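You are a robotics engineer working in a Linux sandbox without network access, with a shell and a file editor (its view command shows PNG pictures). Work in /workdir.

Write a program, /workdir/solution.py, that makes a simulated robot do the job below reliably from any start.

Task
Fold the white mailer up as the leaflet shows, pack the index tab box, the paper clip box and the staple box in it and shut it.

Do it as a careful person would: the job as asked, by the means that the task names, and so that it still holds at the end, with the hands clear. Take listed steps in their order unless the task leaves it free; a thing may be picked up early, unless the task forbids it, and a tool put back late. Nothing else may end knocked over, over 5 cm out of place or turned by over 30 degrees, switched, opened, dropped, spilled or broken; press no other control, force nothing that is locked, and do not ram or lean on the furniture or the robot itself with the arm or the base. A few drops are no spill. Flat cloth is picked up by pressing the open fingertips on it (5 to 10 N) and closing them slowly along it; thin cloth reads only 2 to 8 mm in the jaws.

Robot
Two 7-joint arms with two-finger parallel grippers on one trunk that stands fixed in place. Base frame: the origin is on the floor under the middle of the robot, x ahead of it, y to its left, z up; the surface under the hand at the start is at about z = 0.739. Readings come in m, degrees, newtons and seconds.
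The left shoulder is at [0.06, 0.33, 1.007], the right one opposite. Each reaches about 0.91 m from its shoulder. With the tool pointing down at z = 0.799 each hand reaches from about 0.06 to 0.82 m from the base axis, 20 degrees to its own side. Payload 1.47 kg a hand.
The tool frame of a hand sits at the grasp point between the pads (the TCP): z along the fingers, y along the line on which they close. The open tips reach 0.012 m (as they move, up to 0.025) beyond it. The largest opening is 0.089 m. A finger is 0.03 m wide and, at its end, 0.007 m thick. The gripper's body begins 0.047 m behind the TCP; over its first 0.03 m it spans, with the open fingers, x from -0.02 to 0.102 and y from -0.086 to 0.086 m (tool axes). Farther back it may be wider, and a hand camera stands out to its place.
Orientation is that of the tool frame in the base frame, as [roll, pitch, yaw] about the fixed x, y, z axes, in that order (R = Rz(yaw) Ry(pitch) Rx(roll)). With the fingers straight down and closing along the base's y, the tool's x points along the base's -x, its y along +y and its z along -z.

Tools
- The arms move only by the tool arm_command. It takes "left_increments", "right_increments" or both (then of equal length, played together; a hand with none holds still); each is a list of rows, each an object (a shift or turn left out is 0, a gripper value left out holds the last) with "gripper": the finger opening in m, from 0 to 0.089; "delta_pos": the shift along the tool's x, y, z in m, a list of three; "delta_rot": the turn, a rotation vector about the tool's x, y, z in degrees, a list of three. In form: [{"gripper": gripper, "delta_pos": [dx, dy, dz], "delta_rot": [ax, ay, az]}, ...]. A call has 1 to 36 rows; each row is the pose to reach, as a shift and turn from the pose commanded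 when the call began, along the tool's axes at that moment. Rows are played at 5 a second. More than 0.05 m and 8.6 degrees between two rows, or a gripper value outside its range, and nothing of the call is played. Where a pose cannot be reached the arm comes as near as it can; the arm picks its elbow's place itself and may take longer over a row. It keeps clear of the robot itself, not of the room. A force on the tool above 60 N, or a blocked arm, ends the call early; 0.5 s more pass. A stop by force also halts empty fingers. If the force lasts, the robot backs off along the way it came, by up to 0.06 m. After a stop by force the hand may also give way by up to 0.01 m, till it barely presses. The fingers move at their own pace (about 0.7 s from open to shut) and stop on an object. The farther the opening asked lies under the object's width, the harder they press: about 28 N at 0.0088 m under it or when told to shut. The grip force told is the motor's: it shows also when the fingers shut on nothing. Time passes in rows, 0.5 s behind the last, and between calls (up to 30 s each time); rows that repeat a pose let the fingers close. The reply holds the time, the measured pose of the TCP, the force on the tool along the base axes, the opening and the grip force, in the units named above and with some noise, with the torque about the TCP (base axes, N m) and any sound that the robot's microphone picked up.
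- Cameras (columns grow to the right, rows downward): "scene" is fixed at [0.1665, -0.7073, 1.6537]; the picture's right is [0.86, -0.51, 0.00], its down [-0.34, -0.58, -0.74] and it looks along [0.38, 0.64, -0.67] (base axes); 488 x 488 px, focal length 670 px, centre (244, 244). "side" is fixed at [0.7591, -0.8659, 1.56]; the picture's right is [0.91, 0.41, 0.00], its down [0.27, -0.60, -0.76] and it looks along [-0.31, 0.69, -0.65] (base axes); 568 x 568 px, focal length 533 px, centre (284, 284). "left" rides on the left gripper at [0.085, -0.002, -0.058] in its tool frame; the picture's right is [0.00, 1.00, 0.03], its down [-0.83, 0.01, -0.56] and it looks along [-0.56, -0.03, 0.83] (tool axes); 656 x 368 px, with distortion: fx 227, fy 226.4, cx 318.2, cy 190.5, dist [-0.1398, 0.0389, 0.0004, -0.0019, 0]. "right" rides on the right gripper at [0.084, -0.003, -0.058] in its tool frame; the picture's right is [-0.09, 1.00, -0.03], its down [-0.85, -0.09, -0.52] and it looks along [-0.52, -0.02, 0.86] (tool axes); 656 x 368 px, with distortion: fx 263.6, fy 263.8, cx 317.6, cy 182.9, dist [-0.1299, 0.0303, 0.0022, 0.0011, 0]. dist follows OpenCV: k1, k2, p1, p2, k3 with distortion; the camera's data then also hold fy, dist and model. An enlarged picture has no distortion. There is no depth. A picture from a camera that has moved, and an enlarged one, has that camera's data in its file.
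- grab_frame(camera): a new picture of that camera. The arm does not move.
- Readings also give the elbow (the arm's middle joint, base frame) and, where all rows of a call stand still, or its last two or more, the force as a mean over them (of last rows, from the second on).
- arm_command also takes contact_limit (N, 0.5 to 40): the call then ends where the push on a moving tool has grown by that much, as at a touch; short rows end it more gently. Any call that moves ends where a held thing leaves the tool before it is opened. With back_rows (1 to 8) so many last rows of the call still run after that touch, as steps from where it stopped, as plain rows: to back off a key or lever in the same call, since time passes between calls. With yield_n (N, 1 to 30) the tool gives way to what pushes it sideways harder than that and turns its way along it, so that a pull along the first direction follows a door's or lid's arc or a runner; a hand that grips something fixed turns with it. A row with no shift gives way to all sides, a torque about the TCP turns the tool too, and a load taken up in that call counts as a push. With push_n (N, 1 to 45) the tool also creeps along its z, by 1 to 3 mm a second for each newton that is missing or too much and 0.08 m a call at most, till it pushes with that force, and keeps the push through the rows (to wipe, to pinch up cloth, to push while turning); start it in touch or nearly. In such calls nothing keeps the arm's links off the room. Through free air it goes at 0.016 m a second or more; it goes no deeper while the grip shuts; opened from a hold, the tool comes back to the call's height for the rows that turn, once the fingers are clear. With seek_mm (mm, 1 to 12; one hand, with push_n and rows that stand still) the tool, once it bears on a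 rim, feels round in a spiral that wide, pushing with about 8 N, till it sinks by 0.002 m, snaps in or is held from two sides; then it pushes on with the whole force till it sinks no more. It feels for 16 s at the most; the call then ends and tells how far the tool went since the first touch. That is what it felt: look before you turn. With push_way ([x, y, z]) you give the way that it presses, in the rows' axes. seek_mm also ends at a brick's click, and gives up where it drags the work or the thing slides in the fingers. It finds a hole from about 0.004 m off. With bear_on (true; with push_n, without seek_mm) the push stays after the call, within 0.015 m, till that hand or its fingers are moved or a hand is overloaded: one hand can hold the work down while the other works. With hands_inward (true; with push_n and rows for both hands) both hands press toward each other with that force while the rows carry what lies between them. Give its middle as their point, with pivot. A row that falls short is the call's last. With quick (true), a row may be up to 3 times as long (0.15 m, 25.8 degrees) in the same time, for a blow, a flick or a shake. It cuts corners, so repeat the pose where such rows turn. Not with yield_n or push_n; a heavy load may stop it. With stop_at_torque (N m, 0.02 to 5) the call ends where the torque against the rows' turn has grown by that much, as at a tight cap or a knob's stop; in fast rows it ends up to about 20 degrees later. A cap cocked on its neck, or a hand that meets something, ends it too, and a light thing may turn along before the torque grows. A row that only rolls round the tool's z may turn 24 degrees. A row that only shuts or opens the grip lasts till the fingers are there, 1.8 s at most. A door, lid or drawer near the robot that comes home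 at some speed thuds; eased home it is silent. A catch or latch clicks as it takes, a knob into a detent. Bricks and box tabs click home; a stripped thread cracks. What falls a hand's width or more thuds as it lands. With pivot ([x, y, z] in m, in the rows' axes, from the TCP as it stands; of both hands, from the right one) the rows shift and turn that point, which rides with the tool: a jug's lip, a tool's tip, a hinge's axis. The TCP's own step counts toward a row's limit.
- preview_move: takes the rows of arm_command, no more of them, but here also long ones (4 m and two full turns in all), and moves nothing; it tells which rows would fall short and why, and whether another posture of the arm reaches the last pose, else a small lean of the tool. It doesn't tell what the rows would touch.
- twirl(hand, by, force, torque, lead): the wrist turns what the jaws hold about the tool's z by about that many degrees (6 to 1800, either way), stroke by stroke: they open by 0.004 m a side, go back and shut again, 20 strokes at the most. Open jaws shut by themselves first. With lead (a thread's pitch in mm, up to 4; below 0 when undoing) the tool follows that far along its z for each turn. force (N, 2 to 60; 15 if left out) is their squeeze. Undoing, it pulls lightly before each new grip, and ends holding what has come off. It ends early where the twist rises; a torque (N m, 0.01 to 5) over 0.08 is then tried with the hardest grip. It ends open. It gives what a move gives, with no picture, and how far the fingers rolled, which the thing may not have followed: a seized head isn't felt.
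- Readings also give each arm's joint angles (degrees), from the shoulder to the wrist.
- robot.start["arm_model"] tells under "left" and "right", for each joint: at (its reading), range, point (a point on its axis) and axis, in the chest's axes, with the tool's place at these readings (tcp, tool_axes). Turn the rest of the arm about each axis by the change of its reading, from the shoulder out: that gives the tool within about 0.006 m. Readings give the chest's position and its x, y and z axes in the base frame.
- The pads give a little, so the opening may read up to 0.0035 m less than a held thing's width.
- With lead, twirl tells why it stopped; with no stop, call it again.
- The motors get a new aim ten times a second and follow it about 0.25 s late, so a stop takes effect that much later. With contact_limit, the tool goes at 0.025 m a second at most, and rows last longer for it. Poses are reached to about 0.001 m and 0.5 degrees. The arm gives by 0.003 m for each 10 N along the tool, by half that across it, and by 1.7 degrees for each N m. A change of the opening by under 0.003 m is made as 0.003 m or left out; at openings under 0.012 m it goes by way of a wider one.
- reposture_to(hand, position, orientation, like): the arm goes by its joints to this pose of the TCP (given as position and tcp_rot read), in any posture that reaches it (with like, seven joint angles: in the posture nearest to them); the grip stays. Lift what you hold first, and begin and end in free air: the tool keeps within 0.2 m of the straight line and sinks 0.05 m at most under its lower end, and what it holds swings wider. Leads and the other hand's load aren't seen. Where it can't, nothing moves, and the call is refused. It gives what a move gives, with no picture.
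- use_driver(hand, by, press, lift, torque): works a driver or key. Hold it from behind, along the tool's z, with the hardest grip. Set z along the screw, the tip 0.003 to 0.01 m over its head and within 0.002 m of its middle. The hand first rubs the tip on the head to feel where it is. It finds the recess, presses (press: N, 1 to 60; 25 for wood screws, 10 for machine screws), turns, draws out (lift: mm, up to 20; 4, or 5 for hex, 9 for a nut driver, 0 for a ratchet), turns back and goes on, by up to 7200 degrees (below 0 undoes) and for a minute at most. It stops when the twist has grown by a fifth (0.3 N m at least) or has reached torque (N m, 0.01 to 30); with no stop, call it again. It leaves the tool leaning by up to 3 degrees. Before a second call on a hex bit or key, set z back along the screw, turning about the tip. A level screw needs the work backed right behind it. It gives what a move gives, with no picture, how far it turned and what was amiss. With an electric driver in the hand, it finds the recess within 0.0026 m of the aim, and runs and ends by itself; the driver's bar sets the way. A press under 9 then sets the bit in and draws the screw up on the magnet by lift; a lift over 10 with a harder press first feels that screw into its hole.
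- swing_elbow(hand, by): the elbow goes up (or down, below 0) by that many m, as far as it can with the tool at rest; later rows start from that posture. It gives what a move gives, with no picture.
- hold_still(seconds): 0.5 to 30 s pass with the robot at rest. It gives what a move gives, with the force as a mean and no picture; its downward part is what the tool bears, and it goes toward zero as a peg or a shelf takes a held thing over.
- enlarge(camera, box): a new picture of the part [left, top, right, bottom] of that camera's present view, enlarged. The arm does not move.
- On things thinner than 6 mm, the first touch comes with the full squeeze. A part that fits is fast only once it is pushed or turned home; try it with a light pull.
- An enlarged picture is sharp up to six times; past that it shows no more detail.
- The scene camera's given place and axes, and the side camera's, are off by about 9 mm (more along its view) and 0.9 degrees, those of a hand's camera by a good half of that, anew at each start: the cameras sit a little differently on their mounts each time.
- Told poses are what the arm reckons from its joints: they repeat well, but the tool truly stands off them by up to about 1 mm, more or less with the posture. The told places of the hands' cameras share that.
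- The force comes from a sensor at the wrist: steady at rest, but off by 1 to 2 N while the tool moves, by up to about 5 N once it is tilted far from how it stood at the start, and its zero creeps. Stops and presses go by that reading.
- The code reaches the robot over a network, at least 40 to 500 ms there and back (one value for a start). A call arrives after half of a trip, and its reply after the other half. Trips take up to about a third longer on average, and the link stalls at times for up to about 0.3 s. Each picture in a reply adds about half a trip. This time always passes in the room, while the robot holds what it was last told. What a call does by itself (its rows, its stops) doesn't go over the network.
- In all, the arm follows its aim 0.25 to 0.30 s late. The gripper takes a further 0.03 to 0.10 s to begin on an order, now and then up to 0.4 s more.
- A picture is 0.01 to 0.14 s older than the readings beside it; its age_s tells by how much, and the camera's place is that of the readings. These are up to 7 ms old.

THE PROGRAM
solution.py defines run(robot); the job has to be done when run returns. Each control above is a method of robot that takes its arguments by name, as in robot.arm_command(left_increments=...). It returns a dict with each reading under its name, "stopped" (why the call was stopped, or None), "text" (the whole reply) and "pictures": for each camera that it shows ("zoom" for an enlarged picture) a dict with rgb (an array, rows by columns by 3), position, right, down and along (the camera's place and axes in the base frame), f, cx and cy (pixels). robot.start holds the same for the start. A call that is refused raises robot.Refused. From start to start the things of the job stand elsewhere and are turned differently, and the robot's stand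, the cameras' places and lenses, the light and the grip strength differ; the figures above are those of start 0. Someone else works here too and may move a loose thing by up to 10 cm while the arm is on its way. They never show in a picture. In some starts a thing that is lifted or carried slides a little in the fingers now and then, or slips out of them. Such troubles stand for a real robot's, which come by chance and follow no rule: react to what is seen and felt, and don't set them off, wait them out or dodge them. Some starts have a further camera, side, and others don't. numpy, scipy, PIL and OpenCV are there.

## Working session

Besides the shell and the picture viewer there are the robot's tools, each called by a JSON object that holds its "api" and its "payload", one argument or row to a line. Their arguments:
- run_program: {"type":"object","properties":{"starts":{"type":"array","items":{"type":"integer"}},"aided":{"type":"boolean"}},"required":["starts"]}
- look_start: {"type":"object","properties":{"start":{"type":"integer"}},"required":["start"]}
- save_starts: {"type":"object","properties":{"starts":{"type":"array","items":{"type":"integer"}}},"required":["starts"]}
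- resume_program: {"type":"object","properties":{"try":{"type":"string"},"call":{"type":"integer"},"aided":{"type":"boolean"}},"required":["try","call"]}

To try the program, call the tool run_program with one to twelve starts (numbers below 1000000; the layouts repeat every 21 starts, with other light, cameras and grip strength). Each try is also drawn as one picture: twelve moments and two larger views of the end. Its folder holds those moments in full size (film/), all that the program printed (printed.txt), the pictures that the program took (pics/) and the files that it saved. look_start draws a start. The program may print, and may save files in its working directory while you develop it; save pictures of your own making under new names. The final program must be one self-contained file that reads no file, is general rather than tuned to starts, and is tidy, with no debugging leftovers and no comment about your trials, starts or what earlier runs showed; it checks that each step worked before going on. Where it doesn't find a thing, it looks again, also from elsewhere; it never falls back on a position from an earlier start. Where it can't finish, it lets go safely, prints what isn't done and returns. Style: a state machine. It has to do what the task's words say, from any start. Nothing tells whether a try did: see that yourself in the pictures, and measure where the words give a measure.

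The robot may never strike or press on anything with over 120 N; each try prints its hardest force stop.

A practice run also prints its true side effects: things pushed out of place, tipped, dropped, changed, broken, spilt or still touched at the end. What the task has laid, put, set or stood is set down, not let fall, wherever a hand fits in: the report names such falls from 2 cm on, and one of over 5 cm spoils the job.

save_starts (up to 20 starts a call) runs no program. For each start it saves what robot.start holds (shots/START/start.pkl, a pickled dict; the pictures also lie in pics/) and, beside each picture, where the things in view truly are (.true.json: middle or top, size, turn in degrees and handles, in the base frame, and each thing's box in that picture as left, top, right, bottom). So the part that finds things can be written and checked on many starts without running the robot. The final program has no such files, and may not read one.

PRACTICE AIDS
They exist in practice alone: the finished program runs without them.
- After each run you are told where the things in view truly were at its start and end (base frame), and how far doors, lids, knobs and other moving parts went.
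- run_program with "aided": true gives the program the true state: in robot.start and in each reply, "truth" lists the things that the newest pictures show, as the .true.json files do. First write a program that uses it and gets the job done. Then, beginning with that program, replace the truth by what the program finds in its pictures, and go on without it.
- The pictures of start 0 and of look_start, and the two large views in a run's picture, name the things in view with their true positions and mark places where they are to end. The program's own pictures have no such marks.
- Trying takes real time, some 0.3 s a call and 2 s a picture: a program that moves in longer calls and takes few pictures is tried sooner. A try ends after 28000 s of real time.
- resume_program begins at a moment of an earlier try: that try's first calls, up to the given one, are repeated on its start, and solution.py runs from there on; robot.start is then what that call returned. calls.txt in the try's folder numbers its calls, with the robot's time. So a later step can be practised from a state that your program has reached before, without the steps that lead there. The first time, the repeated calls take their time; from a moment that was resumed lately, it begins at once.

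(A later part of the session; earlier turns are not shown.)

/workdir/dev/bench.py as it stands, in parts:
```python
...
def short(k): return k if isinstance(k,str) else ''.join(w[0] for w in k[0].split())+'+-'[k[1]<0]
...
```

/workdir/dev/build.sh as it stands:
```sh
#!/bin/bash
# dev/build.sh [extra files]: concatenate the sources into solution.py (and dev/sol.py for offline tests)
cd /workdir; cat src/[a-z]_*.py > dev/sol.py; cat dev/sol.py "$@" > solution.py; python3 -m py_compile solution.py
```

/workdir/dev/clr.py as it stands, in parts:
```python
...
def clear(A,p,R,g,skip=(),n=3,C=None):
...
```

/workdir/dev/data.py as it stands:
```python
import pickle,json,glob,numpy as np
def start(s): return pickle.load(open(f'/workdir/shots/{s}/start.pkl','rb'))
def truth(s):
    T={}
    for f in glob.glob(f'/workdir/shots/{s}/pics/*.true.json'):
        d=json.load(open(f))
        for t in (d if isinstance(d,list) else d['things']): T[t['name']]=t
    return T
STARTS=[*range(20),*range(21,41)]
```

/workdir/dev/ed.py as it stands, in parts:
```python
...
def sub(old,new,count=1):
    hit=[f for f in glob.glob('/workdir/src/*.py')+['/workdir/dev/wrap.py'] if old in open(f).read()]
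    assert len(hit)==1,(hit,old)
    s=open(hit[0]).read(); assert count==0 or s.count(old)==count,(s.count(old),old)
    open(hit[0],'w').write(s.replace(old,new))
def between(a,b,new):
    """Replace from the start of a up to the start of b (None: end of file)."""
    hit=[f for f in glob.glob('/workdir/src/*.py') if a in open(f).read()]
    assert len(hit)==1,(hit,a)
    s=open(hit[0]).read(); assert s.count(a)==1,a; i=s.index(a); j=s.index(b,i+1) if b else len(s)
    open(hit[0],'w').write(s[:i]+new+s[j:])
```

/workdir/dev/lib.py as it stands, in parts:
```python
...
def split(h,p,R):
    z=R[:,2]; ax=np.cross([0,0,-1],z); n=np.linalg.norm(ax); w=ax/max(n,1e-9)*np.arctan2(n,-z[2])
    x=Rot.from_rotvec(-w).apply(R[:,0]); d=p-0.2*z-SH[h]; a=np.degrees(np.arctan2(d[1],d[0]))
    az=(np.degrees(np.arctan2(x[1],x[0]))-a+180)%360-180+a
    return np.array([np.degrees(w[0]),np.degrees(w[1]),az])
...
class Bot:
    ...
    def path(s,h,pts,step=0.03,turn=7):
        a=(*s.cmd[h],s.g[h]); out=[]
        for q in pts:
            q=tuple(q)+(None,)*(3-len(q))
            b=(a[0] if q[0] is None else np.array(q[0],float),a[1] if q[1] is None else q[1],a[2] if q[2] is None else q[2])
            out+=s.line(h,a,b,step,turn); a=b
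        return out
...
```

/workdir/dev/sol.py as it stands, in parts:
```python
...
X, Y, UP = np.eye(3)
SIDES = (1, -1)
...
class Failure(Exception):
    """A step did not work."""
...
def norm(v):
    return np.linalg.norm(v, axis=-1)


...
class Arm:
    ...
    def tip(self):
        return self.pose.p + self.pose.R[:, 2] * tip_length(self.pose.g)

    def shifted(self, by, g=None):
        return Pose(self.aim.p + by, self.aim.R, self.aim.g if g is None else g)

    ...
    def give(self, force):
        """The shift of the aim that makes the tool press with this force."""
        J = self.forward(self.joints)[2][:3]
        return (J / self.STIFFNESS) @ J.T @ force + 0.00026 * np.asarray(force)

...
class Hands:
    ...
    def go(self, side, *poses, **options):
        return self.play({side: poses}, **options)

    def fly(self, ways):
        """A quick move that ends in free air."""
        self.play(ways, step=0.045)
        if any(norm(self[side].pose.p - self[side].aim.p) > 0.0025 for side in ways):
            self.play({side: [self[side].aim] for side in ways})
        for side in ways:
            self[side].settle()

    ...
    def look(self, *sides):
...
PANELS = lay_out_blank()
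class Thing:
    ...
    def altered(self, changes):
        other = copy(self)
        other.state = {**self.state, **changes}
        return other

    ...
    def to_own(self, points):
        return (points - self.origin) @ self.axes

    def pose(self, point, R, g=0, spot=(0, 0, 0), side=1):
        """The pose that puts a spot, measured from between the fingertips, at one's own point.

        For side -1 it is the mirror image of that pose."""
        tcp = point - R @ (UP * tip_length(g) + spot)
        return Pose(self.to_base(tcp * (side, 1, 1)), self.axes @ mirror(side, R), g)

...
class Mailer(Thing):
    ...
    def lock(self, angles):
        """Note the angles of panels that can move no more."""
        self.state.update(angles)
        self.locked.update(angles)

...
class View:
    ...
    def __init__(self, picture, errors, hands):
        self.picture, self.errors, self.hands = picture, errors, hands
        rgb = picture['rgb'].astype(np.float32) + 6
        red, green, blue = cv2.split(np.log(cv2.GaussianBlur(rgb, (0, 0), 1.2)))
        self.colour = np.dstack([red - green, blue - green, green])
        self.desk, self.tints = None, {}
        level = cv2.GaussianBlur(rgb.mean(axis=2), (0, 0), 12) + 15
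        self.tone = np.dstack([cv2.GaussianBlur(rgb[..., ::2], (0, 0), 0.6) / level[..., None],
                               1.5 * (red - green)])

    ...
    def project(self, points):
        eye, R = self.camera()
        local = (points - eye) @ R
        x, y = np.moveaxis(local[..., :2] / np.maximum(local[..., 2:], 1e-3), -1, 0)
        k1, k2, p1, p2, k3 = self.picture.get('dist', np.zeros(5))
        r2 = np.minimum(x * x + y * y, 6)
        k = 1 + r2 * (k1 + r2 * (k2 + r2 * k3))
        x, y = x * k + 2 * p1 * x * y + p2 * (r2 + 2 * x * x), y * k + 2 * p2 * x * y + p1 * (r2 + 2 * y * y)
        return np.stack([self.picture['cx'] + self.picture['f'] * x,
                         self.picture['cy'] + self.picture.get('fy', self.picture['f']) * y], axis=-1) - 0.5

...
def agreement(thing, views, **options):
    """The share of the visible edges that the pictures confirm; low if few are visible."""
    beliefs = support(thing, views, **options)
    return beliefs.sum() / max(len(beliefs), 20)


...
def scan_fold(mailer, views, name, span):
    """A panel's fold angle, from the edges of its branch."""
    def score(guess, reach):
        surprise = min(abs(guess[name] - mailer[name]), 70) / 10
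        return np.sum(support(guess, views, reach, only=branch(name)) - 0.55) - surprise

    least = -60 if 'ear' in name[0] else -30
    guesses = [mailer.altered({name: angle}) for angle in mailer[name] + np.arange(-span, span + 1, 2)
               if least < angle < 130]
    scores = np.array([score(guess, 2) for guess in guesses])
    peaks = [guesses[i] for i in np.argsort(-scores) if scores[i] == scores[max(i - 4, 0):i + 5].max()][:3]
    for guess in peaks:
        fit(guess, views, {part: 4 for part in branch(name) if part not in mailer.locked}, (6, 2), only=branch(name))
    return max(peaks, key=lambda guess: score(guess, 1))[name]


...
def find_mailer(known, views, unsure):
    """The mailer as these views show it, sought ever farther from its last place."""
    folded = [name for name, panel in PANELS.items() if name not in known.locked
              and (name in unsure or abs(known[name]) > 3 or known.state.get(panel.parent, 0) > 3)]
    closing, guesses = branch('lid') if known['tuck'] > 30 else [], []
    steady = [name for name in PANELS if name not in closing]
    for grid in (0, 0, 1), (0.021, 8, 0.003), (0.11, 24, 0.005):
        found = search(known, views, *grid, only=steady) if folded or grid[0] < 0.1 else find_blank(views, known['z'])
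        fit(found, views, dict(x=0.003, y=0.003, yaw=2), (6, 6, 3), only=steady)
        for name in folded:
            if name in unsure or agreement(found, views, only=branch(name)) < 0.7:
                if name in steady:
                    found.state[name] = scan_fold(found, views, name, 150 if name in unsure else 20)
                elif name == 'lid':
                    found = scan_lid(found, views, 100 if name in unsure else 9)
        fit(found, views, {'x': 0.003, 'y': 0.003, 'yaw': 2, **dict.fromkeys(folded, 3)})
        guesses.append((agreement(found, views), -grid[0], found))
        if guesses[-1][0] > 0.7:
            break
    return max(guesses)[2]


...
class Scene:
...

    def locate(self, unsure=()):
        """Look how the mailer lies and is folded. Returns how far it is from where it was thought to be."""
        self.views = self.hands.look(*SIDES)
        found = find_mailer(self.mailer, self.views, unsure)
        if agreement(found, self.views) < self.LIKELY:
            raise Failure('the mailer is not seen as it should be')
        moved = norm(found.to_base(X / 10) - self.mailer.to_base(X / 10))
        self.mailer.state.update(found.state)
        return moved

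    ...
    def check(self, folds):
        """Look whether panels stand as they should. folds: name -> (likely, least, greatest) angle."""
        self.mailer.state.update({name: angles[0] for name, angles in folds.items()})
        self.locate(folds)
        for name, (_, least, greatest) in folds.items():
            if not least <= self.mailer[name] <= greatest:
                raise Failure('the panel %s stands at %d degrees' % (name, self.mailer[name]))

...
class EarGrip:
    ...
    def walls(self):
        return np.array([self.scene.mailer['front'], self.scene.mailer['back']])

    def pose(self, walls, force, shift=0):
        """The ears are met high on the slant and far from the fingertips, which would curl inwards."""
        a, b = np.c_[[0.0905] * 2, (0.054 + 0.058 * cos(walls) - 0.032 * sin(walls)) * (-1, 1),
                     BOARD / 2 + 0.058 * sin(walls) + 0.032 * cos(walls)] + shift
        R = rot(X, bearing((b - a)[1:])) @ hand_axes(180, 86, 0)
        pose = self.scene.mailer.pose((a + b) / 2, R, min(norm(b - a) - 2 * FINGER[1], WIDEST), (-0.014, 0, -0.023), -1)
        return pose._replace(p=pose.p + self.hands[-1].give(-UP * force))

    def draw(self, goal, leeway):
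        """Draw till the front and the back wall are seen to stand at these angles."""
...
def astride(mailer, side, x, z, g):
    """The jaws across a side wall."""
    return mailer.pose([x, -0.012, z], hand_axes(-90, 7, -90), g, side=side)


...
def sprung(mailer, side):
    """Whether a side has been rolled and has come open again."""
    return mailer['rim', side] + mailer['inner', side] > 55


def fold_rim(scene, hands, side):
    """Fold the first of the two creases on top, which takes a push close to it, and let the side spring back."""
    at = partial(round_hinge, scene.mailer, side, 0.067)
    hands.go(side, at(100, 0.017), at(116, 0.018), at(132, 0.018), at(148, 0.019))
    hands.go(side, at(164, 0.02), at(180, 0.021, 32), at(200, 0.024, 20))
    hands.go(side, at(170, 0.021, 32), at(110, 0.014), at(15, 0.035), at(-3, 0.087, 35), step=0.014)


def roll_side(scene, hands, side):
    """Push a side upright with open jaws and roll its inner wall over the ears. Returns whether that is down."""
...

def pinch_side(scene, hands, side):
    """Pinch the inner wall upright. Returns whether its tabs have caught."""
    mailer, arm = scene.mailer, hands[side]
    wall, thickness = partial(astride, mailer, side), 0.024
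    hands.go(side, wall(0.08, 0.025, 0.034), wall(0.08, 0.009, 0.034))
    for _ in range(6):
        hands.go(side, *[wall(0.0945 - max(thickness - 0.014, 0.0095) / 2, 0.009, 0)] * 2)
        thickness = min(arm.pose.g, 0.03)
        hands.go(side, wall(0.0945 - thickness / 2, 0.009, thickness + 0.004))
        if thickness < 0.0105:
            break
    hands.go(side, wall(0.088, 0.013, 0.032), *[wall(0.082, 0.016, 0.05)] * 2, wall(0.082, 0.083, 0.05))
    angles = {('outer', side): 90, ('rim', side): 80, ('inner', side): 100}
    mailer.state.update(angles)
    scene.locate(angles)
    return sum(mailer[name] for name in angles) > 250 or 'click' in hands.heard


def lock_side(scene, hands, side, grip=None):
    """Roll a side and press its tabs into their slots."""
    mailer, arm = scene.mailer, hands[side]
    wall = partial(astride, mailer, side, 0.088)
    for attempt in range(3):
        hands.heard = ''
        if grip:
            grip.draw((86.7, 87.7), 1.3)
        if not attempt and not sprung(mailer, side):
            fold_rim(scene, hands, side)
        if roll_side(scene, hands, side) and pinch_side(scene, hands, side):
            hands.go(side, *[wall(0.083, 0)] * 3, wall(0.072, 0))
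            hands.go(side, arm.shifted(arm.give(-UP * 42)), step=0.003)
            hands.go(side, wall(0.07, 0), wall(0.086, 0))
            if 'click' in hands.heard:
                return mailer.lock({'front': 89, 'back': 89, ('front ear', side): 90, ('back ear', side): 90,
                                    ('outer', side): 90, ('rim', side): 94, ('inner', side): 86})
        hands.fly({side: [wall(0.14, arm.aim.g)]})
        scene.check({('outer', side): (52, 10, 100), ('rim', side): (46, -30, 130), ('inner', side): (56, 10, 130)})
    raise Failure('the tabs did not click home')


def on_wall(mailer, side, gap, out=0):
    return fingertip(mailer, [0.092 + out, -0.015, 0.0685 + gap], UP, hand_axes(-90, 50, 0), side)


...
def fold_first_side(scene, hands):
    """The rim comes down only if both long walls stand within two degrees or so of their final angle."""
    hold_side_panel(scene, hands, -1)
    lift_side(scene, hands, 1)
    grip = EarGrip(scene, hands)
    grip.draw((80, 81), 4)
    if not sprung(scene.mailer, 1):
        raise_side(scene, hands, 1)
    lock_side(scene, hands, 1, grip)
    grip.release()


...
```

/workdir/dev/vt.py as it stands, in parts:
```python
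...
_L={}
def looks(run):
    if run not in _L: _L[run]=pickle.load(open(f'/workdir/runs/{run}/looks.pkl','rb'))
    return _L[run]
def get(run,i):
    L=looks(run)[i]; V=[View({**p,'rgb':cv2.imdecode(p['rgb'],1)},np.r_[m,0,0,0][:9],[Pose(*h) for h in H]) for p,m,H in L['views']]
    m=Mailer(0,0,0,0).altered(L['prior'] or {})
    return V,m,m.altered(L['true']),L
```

{"api": "resume_program", "payload": {
  "try": "133_start346",
  "call": 404,
  "aided": true
}}

```text
start 346: the program ran to its end; ended at 598 s after 2 calls; force stops 0; side effects: starter box left front ear is still touched; starter box left back ear is still touched; picture: runs/136_start346/film.png
truly, at the start (base frame, m): white mailer middle [0.519, 0.037, 0.746], turned 1.0 degrees; index tab box middle [0.798, -0.237, 0.753], turned -95.0 degrees; white mailer inside top [0.519, 0.041, 0.748], turned 1.0 degrees; paper clip box middle [0.622, 0.343, 0.754], turned 101.0 degrees; staple box middle [0.659, -0.111, 0.753], turned 19.0 degrees; white mailer left lid wing middle [0.408, 0.205, 0.746], turned to 0.0 degrees (shut 90.0, open 0.0); white mailer left back ear middle [0.403, 0.119, 0.746], turned to 0.0 degrees (shut 90.0, open 0.0); large slotted disc middle [0.4, -0.656, 0.763], turned -64.0 degrees; white mailer lid middle [0.514, 0.208, 0.746], turned to -0.0 degrees (shut 90.0, open 0.0); white mailer back wall middle [0.516, 0.123, 0.746], turned to -0.0 degrees (shut 90.0, open 0.0); peg board middle [0.551, -0.629, 0.767], turned -64.0 degrees; white mailer tuck flap middle [0.512, 0.289, 0.746], turned to -0.0 degrees (shut 90.0, open 0.0); white mailer left outer wall middle [0.393, 0.033, 0.746], turned to -0.0 degrees (shut 90.0, open 0.0); white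 mailer left wall top middle [0.357, 0.032, 0.746], turned to 0.0 degrees (shut 90.0, open 0.0); white mailer left inner wall middle [0.322, 0.032, 0.746], turned to 0.0 degrees (shut 90.0, open 0.0); white mailer right lid wing middle [0.62, 0.211, 0.746], turned to 0.0 degrees (shut 90.0, open 0.0)
truly, at the end (base frame, m): white mailer middle [0.521, -0.009, 0.746], turned 87.0 degrees; index tab box middle [0.699, -0.24, 0.753], turned -94.0 degrees; white mailer inside top [0.517, -0.008, 0.748], turned 87.0 degrees; paper clip box middle [0.651, 0.379, 0.754], turned 104.0 degrees; staple box middle [0.66, -0.37, 0.753], turned -5.0 degrees; white mailer right inner wall middle [0.526, 0.078, 0.781], turned to 99.3 degrees (shut 90.0, open 0.0); white mailer right outer wall middle [0.526, 0.085, 0.779], turned to 89.6 degrees (shut 90.0, open 0.0); white mailer right front ear middle [0.558, 0.08, 0.779], turned to 89.5 degrees (shut 90.0, open 0.0); white mailer right wall top middle [0.526, 0.081, 0.812], turned to 79.9 degrees (shut 90.0, open 0.0); white mailer right back ear middle [0.494, 0.083, 0.779], turned to 89.5 degrees (shut 90.0, open 0.0); white mailer left front ear middle [0.548, -0.101, 0.779], turned to 89.1 degrees (shut 90.0, open 0.0); white mailer left back ear middle [0.484, -0.097, 0.779], turned to 89.3 degrees (shut 90.0, open 0.0); white mailer left lid wing middle [0.46, -0.111, 0.864], turned to 1.3 degrees (shut 90.0, open 0.0); white mailer left outer wall middle [0.514, -0.135, 0.746], turned to 0.1 degrees (shut 90.0, open 0.0); white mailer front wall middle [0.577, -0.012, 0.779], turned to 86.8 degrees (shut 90.0, open 0.0); white mailer left wall top middle [0.512, -0.17, 0.747], turned to 0.0 degrees (shut 90.0, open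 0.0)
truly, parts that move: white mailer left lid wing turns from 90 (shut) to 0 (open) degrees: 0 at the start, 0 to 2.4 on the way, 1.3 at the end; white mailer left back ear turns from 90 (shut) to 0 (open) degrees: 0 at the start, -15.8 to 171.8 on the way, 89.3 at the end; white mailer lid turns from 90 (shut) to 0 (open) degrees: -0 at the start, -0 to 17.3 on the way, 5.7 at the end; white mailer back wall turns from 90 (shut) to 0 (open) degrees: -0 at the start, -0 to 143.5 on the way, 87.2 at the end; white mailer tuck flap turns from 90 (shut) to 0 (open) degrees: -0 at the start, -0 to -0 on the way, -0 at the end; white mailer left outer wall turns from 90 (shut) to 0 (open) degrees: -0 at the start, -0.1 to 0.1 on the way, 0.1 at the end; white mailer left wall top turns from 90 (shut) to 0 (open) degrees: 0 at the start, 0 to 0.6 on the way, 0 at the end; white mailer left inner wall turns from 90 (shut) to 0 (open) degrees: 0 at the start, 0 to 0 on the way, -0 at the end
['time: 597.5', "left joints allow a turn about the tool's z of: [230.0, -180.0]"]
['taken']
{'right inner wall': 99.4, 'right outer wall': 89.6, 'right front ear': 89.5, 'right wall top': 79.9, 'right back ear': 89.5, 'left outer wall': 0.1, 'front wall': 86.8, 'left wall top': 0.0}
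['taken']
{'right inner wall': 99.3, 'right outer wall': 89.6, 'right front ear': 89.5, 'right wall top': 79.9, 'right back ear': 89.5, 'left outer wall': 0.1, 'front wall': 86.8, 'left wall top': 0.0}
```

```bash
cd /workdir && cat > solution.py <<'E'
import time
def run(robot):
    def show(r,tag):
        t={t['name'][13:]:t.get('now') for t in r['truth']}
        print(tag,r.get('time'),[l for l in r['text'].split('\n') if not l.startswith(('left','right','chest','time'))],t.get('right wall top'),t.get('right inner wall'),end='; ')
    for i in range(14):
        show(robot.grab_frame(camera='left'),'G'); time.sleep(0.5)
    print(sorted(robot.grab_frame(camera='left')))
    for i in range(2): show(robot.hold_still(seconds=1),'H')
E
```

```text
(no output)
```

{"api": "resume_program", "payload": {
  "try": "133_start346",
  "call": 404,
  "aided": true
}}

```text
start 346: the program ran to its end; ended at 610 s after 17 calls; force stops 0; side effects: starter box left front ear is still touched; starter box left back ear is still touched; picture: runs/137_start346/film.png
truly, at the start (base frame, m): white mailer middle [0.519, 0.037, 0.746], turned 1.0 degrees; index tab box middle [0.798, -0.237, 0.753], turned -95.0 degrees; white mailer inside top [0.519, 0.041, 0.748], turned 1.0 degrees; paper clip box middle [0.622, 0.343, 0.754], turned 101.0 degrees; staple box middle [0.659, -0.111, 0.753], turned 19.0 degrees; white mailer left lid wing middle [0.408, 0.205, 0.746], turned to 0.0 degrees (shut 90.0, open 0.0); white mailer left back ear middle [0.403, 0.119, 0.746], turned to 0.0 degrees (shut 90.0, open 0.0); large slotted disc middle [0.4, -0.656, 0.763], turned -64.0 degrees; white mailer lid middle [0.514, 0.208, 0.746], turned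 to -0.0 degrees (shut 90.0, open 0.0); white mailer back wall middle [0.516, 0.123, 0.746], turned to -0.0 degrees (shut 90.0, open 0.0); peg board middle [0.551, -0.629, 0.767], turned -64.0 degrees; white mailer tuck flap middle [0.512, 0.289, 0.746], turned to -0.0 degrees (shut 90.0, open 0.0); white mailer left outer wall middle [0.393, 0.033, 0.746], turned to -0.0 degrees (shut 90.0, open 0.0); white mailer left wall top middle [0.357, 0.032, 0.746], turned to 0.0 degrees (shut 90.0, open 0.0); white mailer left inner wall middle [0.322, 0.032, 0.746], turned to 0.0 degrees (shut 90.0, open 0.0); white mailer right lid wing middle [0.62, 0.211, 0.746], turned to 0.0 degrees (shut 90.0, open 0.0)
truly, at the end (base frame, m): white mailer middle [0.521, -0.009, 0.746], turned 87.0 degrees; index tab box middle [0.699, -0.24, 0.753], turned -94.0 degrees; white mailer inside top [0.517, -0.008, 0.748], turned 87.0 degrees; paper clip box middle [0.651, 0.379, 0.754], turned 104.0 degrees; staple box middle [0.66, -0.37, 0.753], turned -5.0 degrees; white mailer right inner wall middle [0.526, 0.078, 0.781], turned to 99.0 degrees (shut 90.0, open 0.0); white mailer right outer wall middle [0.526, 0.085, 0.779], turned to 89.6 degrees (shut 90.0, open 0.0); white mailer right front ear middle [0.557, 0.08, 0.779], turned to 89.5 degrees (shut 90.0, open 0.0); white mailer right wall top middle [0.526, 0.081, 0.812], turned to 80.3 degrees (shut 90.0, open 0.0); white mailer right back ear middle [0.494, 0.083, 0.779], turned to 89.5 degrees (shut 90.0, open 0.0); white mailer left front ear middle [0.548, -0.101, 0.779], turned to 88.4 degrees (shut 90.0, open 0.0); white mailer left back ear middle [0.484, -0.097, 0.779], turned to 88.6 degrees (shut 90.0, open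 0.0); white mailer left lid wing middle [0.461, -0.112, 0.864], turned to 1.3 degrees (shut 90.0, open 0.0); white mailer left outer wall middle [0.514, -0.135, 0.746], turned to 0.1 degrees (shut 90.0, open 0.0); white mailer front wall middle [0.576, -0.012, 0.779], turned to 87.1 degrees (shut 90.0, open 0.0); white mailer left wall top middle [0.512, -0.17, 0.747], turned to 0.0 degrees (shut 90.0, open 0.0)
truly, parts that move: white mailer left lid wing turns from 90 (shut) to 0 (open) degrees: 0 at the start, 0 to 1.3 on the way, 1.3 at the end; white mailer left back ear turns from 90 (shut) to 0 (open) degrees: 0 at the start, 0 to 89.3 on the way, 88.6 at the end; white mailer lid turns from 90 (shut) to 0 (open) degrees: -0 at the start, -0 to -0 on the way, -0 at the end; white mailer back wall turns from 90 (shut) to 0 (open) degrees: -0 at the start, -0 to -0 on the way, -0 at the end; white mailer tuck flap turns from 90 (shut) to 0 (open) degrees: -0 at the start, -0 to -0 on the way, -0 at the end; white mailer left outer wall turns from 90 (shut) to 0 (open) degrees: -0 at the start, -0 to 0.1 on the way, 0.1 at the end; white mailer left wall top turns from 90 (shut) to 0 (open) degrees: 0 at the start, 0 to 0 on the way, 0 at the end; white mailer left inner wall turns from 90 (shut) to 0 (open) degrees: 0 at the start, 0 to 0 on the way, 0 at the end
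G None ['taken'] 79.9 99.4; G None ['taken'] 80.0 99.2; G None ['taken'] 80.1 99.1; G None ['taken'] 80.2 99.0; G None ['taken'] 80.3 99.0; G None ['taken'] 80.3 99.0; G None ['taken'] 80.3 99.0; G None ['taken'] 80.3 99.0; G None ['taken'] 80.3 99.0; G None ['taken'] 80.3 99.0; G None ['taken'] 80.3 99.0; G None ['taken'] 80.3 99.0; G None ['taken'] 80.3 99.0; G None ['taken'] 80.3 99.0; ['pictures', 'stopped', 'taken', 'text', 'truth']
H 608.1 [] 80.3 99.0; H 609.7 [] 80.3 99.0;
```

```bash
cd /workdir && cat dev/ed.py && cat > /tmp/e.py <<'E'
from ed import *
sub("""        self.picture, self.errors, self.hands = picture, errors, hands
""","""        self.picture, self.errors, self.hands = picture, errors, hands
        k1, k2, *self.skew, k3 = picture.get('dist', np.zeros(5))
        self.bulge, r2 = (k3, k2, k1, 1), np.linspace(0, 6, 61)
        self.field = r2[np.argmax(np.sqrt(r2) * np.polyval(self.bulge, r2))]    # beyond it the lens formula folds back
""")
sub("""        k1, k2, p1, p2, k3 = self.picture.get('dist', np.zeros(5))
        r2 = np.minimum(x * x + y * y, 6)
        k = 1 + r2 * (k1 + r2 * (k2 + r2 * k3))
""","""        r2 = np.minimum(x * x + y * y, self.field)
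        k, (p1, p2) = np.polyval(self.bulge, r2), self.skew
""")
sub("""    least = -60 if 'ear' in name[0] else -30
""","""    least = -60 if 'ear' in name[0] else -8 if PANELS[name].parent == 'base' else -30
""")
E
dev/py /tmp/e.py; dev/build.sh; cat > /tmp/a.py <<'E'
from vt import *
from bench import short
for i in (23,24,26):
    V,m,t,L=get('134_start345',i)
    f=find_mailer(m,V,L['unsure'])
    print(i,'%.2f'%agreement(f,V),['%s=%.0f/%.0f(%.0f)'%(short(k),f[k],t[k],m[k]) for k in PANELS if abs(f[k]-t[k])>3 or k in('lid','back')])
E
dev/py /tmp/a.py; nproc
```

```text
import glob
def sub(old,new,count=1):
    hit=[f for f in glob.glob('/workdir/src/*.py')+['/workdir/dev/wrap.py'] if old in open(f).read()]
    assert len(hit)==1,(hit,old)
    s=open(hit[0]).read(); assert count==0 or s.count(old)==count,(s.count(old),old)
    open(hit[0],'w').write(s.replace(old,new))
def between(a,b,new):
    """Replace from the start of a up to the start of b (None: end of file)."""
    hit=[f for f in glob.glob('/workdir/src/*.py') if a in open(f).read()]
    assert len(hit)==1,(hit,a)
    s=open(hit[0]).read(); assert s.count(a)==1,a; i=s.index(a); j=s.index(b,i+1) if b else len(s)
    open(hit[0],'w').write(s[:i]+new+s[j:])
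23 0.76 ['back=84/83(83)', 'lid=9/10(8)', 'be-=-3/-8(-4)']
24 0.78 ['back=75/83(84)', 'lid=24/10(-28)', 'tuck=-12/-0(-17)', 'be+=3/-1(-2)', 'w+=6/2(20)', 'be-=3/-1(-3)', 'w-=5/1(1)']
26 0.85 ['back=-0/77(-31)', 'lid=-13/10(-30)', 'tuck=-17/-0(-17)', 'be+=-27/-1(-9)', 'w+=4/1(4)', 'be-=-27/-1(-5)', 'w-=-17/1(1)']
2
```

```bash
cd /workdir && cat > /tmp/e.py <<'E'
from ed import *
sub("""    folded = [name for name, panel in PANELS.items() if name not in known.locked
""","""    known = known.altered({name: max(known[name], 0) for name in unsure})
    folded = [name for name, panel in PANELS.items() if name not in known.locked
""")
between("def pinch_side(","def on_wall(",'''def pinch_side(scene, hands, side):
    """Pinch the inner wall upright, so that its tabs come over their slots."""
    wall, thickness = partial(astride, scene.mailer, side), 0.024
    hands.go(side, wall(0.08, 0.025, 0.034), wall(0.08, 0.009, 0.034))
    for _ in range(6):
        hands.go(side, *[wall(0.0945 - max(thickness - 0.014, 0.0095) / 2, 0.009, 0)] * 2)
        thickness = min(hands[side].pose.g, 0.03)
        hands.go(side, wall(0.0945 - thickness / 2, 0.009, thickness + 0.004))
        if thickness < 0.0105:
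            break
    hands.go(side, wall(0.088, 0.013, 0.032), *[wall(0.082, 0.016, 0.05)] * 2, wall(0.082, 0.083, 0.05))


def stays_rolled(scene, side):
    angles = {('outer', side): 90, ('rim', side): 80, ('inner', side): 100}
    scene.mailer.state.update(angles)
    scene.locate(angles)
    return sum(scene.mailer[name] for name in angles) > 250


def press_side(scene, hands, side):
    """Press on the top of a rolled side. Returns whether it sinks to the height of a finished wall."""
    arm, wall = hands[side], partial(astride, scene.mailer, side, 0.088)
    hands.go(side, *[wall(0.083, 0)] * 3, wall(0.072, 0))
    hands.go(side, arm.shifted(arm.give(-UP * 42)), step=0.003)
    sunk = scene.mailer.to_own(arm.tip())[2] < 0.0685
    hands.go(side, wall(0.07, 0), wall(0.086, 0))
    return sunk


def lock_side(scene, hands, side, grip=None):
    """Roll a side and press its tabs into their slots.

    A click between two calls goes unheard, so from the second attempt on the height of the top will do."""
    hands.heard = ''
    for attempt in range(3):
        if grip:
            grip.draw((86.7, 87.7), 1.3)
        if not attempt and not sprung(scene.mailer, side):
            fold_rim(scene, hands, side)
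        if roll_side(scene, hands, side):
            pinch_side(scene, hands, side)
            if stays_rolled(scene, side) or 'click' in hands.heard:
                sunk = press_side(scene, hands, side)
                if 'click' in hands.heard or attempt and sunk:
                    return scene.mailer.lock({'front': 89, 'back': 89, ('front ear', side): 90, ('back ear', side): 90,
                                              ('outer', side): 90, ('rim', side): 94, ('inner', side): 86})
        hands.fly({side: [astride(scene.mailer, side, 0.088, 0.14, hands[side].aim.g)]})
        if not stays_rolled(scene, side):
            scene.check({('outer', side): (52, 10, 100), ('rim', side): (46, -30, 130), ('inner', side): (56, 10, 130)})
    raise Failure('the tabs did not click home')


''')
sub("    grip.draw((80, 81), 4)\n","    grip.draw(np.maximum(grip.walls(), (80, 81)), 4)\n")
E
dev/py /tmp/e.py; dev/build.sh; dev/py /tmp/a.py
```

```text
23 0.76 ['back=84/83(83)', 'lid=9/10(8)', 'be-=-3/-8(-4)']
24 0.85 ['back=87/83(84)', 'lid=2/10(-28)']
26 0.85 ['back=81/77(-31)', 'lid=3/10(-30)']
```

```bash
cd /workdir && cat > /tmp/c.py <<'E'
from vt import *
import vt,glob,os,subprocess
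from bench import short
runs=[f.split('/')[-2] for f in subprocess.getoutput("grep -l 'check o[+-]=.* r[+-]=' /workdir/runs/1*/log.txt /workdir/runs/09*/log.txt").split()]
for run in runs:
    if not os.path.exists('/workdir/runs/%s/looks.pkl'%run): continue
    for i,L in enumerate(looks(run)):
        for side in SIDES:
            if L['prior'] and L['prior'].get(('outer',side))==52 and L['true']:
                V,m,t,_=get(run,i); m.locked=set(L.get('locked') or {'base'})
                A={('outer', side): 90, ('rim', side): 80, ('inner', side): 100}
                f=find_mailer(m.altered(A),V,A); g=find_mailer(f.altered(dict(zip(A,(52,46,56)))),V,A)
                print(run,i,'true',[round(t[k]) for k in A],'shut prior',[round(f[k]) for k in A],'%.2f'%agreement(f,V),sum(f[k] for k in A)>250,'then',[round(g[k]) for k in A],'%.2f'%agreement(g,V),'xy %.1f %.1f'%(norm((f.origin-t.origin)[:2])*1e3,norm((g.origin-t.origin)[:2])*1e3),flush=True)
    vt._L.clear()
E
dev/py /tmp/c.py
```

```text
100_start157 46 true [52, 57, 58] shut prior [45, 77, 126] 0.63 False then [54, 48, 64] 0.74 xy 0.4 1.2
100_start158 46 true [52, 52, 63] shut prior [90, 80, 100] 0.63 True then [51, 52, 66] 0.73 xy 1.0 0.9
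100_start165 45 true [52, 52, 62] shut prior [91, 79, 99] 0.67 True then [50, 51, 65] 0.76 xy 0.7 0.6
103_start149 51 true [90, 70, 109] shut prior [89, 81, 99] 0.79 True then [96, 130, 37] 0.71 xy 1.2 1.2
105_start163 6 true [51, 41, 60] shut prior [107, 78, 98] 0.65 True then [51, 45, 56] 0.79 xy 1.9 1.5
105_start163 8 true [38, 42, 64] shut prior [86, 83, 101] 0.73 True then [39, 47, 57] 0.78 xy 1.2 0.5
105_start163 10 true [51, 41, 65] shut prior [43, 93, 110] 0.65 False then [51, 49, 57] 0.79 xy 1.2 1.0
132_start307 47 true [90, 69, 109] shut prior [89, 83, 98] 0.78 True then [96, 118, 40] 0.66 xy 1.2 1.1
134_start347 52 true [73, 39, 20] shut prior [97, 75, 99] 0.64 True then [74, 90, 82] 0.66 xy 5.8 2.9
134_start348 76 true [89, 74, 99] shut prior [89, 74, 99] 0.80 True then [99, 119, 70] 0.68 xy 0.4 0.3
090_start9 0 true [41, 56, 53] shut prior [94, 85, 99] 0.73 True then [41, 50, 57] 0.81 xy 1.7 1.2
090_start9 1 true [71, 51, 53] shut prior [98, 80, 100] 0.66 True then [50, 50, 56] 0.80 xy 1.1 1.0
090_start9 2 true [69, 52, 53] shut prior [98, 82, 100] 0.68 True then [50, 49, 56] 0.80 xy 0.7 0.6
090_start9 3 true [67, 50, 53] shut prior [98, 81, 99] 0.68 True then [50, 49, 55] 0.80 xy 0.5 0.5
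091_start9 0 true [41, 56, 53] shut prior [94, 84, 97] 0.73 True then [41, 50, 56] 0.81 xy 1.8 1.3
096_start76 43 true [90, 70, 107] shut prior [89, 82, 101] 0.73 True then [89, 74, 104] 0.72 xy 0.3 0.4
```

```bash
cd /workdir && cat > /tmp/e.py <<'E'
from ed import *
between("def stays_rolled(","def press_side(",'''def stays_rolled(scene, side):
    """Look whether a rolled side has kept shut or has sprung open."""
    names = [(panel, side) for panel in ('outer', 'rim', 'inner')]
    scene.locate(names, [dict(zip(names, angles)) for angles in ((90, 80, 100), (52, 46, 56))])
    return sum(scene.mailer[name] for name in names) > 250


''')
sub("""        if not stays_rolled(scene, side):
            scene.check({('outer', side): (52, 10, 100), ('rim', side): (46, -30, 130), ('inner', side): (56, 10, 130)})
""","""        if not stays_rolled(scene, side) and scene.mailer['outer', side] < 10:
            raise Failure('the side has fallen back')
""")
sub('''    def locate(self, unsure=()):
        """Look how the mailer lies and is folded. Returns how far it is from where it was thought to be."""
        self.views = self.hands.look(*SIDES)
        found = find_mailer(self.mailer, self.views, unsure)
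''','''    def locate(self, unsure=(), guesses=({},)):
        """Look how the mailer lies and is folded. Returns how far it is from where it was thought to be."""
        self.views = self.hands.look(*SIDES)
        found = max((find_mailer(self.mailer.altered(guess), self.views, unsure) for guess in guesses),
                    key=lambda mailer: agreement(mailer, self.views))
''')
E
dev/py /tmp/e.py; dev/build.sh; cat > /tmp/c.py <<'E'
from vt import *
import vt,glob,os,subprocess,multiprocessing as mp
def one(run):
    out=[]
    for i,L in enumerate(looks(run)):
        for side in SIDES:
            P=L['prior']
            if P and L['true'] and (P.get(('outer',side))==52 or P.get(('rim',side))==80):
                V,m,t,_=get(run,i); m.locked=set(L.get('locked') or {'base'})
                A=[('outer', side), ('rim', side), ('inner', side)]
                f,g=(find_mailer(m.altered(dict(zip(A,a))),V,A) for a in((90,80,100),(52,46,56)))
                b=max((f,g),key=lambda x:agreement(x,V)); ts=sum(t[k] for k in A)>250
                out.append((ts,(sum(b[k] for k in A)>250)==ts,sum(g[k] for k in A)>250,agreement(f,V)-agreement(g,V),run,i,side,[round(t[k]) for k in A],[round(f[k]) for k in A],[round(g[k]) for k in A]))
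    vt._L.clear(); return out
cv2.setNumThreads(1)
runs=[f.split('/')[-2] for f in sorted(glob.glob('/workdir/runs/1*/looks.pkl'))]
with mp.Pool(2) as p: R=sum(p.map(one,runs,1),[])
print(len(R),'shut',sum(r[0] for r in R),'wrong',sum(not r[1] for r in R))
print('margins shut',np.sort([r[3] for r in R if r[0] and not r[2]])[:12])
for r in R:
    if not r[1] or not r[0]: print(*r)
E
time dev/py /tmp/c.py
```

```text
134 shut 120 wrong 1
margins shut [0.12 0.12 0.12 0.12 0.12 0.13 0.13 0.13 0.14 0.14 0.14 0.15]
False True False -0.10975422925012057 100_start157 45 1 [52, 57, 58] [50, -27, 99] [57, 47, 63]
False True False -0.07072801248195859 100_start157 46 1 [52, 57, 58] [45, 77, 126] [55, 48, 55]
False True False -0.07993930593818899 100_start158 46 1 [52, 52, 63] [90, 80, 100] [50, 60, 58]
False False False 0.041188492451603886 100_start163 46 1 [88, 66, 74] [89, 109, 99] [39, 64, 56]
False True False -0.05349629389215893 100_start163 47 1 [51, 54, 57] [51, 86, 100] [52, 55, 57]
False True False -0.11055589047691339 100_start165 44 1 [52, 56, 58] [90, 83, 101] [51, 51, 62]
False True False -0.09489800957373062 100_start165 45 1 [52, 52, 62] [91, 79, 99] [50, 51, 66]
False True False -0.11852495251874906 105_start163 5 1 [51, 41, 60] [40, 84, 102] [51, 46, 55]
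False True False -0.14270086645020652 105_start163 6 1 [51, 41, 60] [107, 78, 98] [51, 46, 55]
False True False -0.09950636688705194 105_start163 7 1 [51, 41, 64] [90, 82, 100] [50, 48, 57]
False True False -0.04970004726030586 105_start163 8 1 [38, 42, 64] [86, 83, 101] [40, 47, 57]
False True False -0.1301483250392882 105_start163 9 1 [51, 41, 65] [40, 93, 102] [50, 49, 57]
False True False -0.1384215073791487 105_start163 10 1 [51, 41, 65] [43, 93, 110] [51, 49, 57]
False True False -0.08736256369486084 134_start347 52 1 [73, 39, 20] [97, 75, 99] [51, 6, 56]
real	8m7.280s
user	15m42.082s
sys	0m14.734s
```

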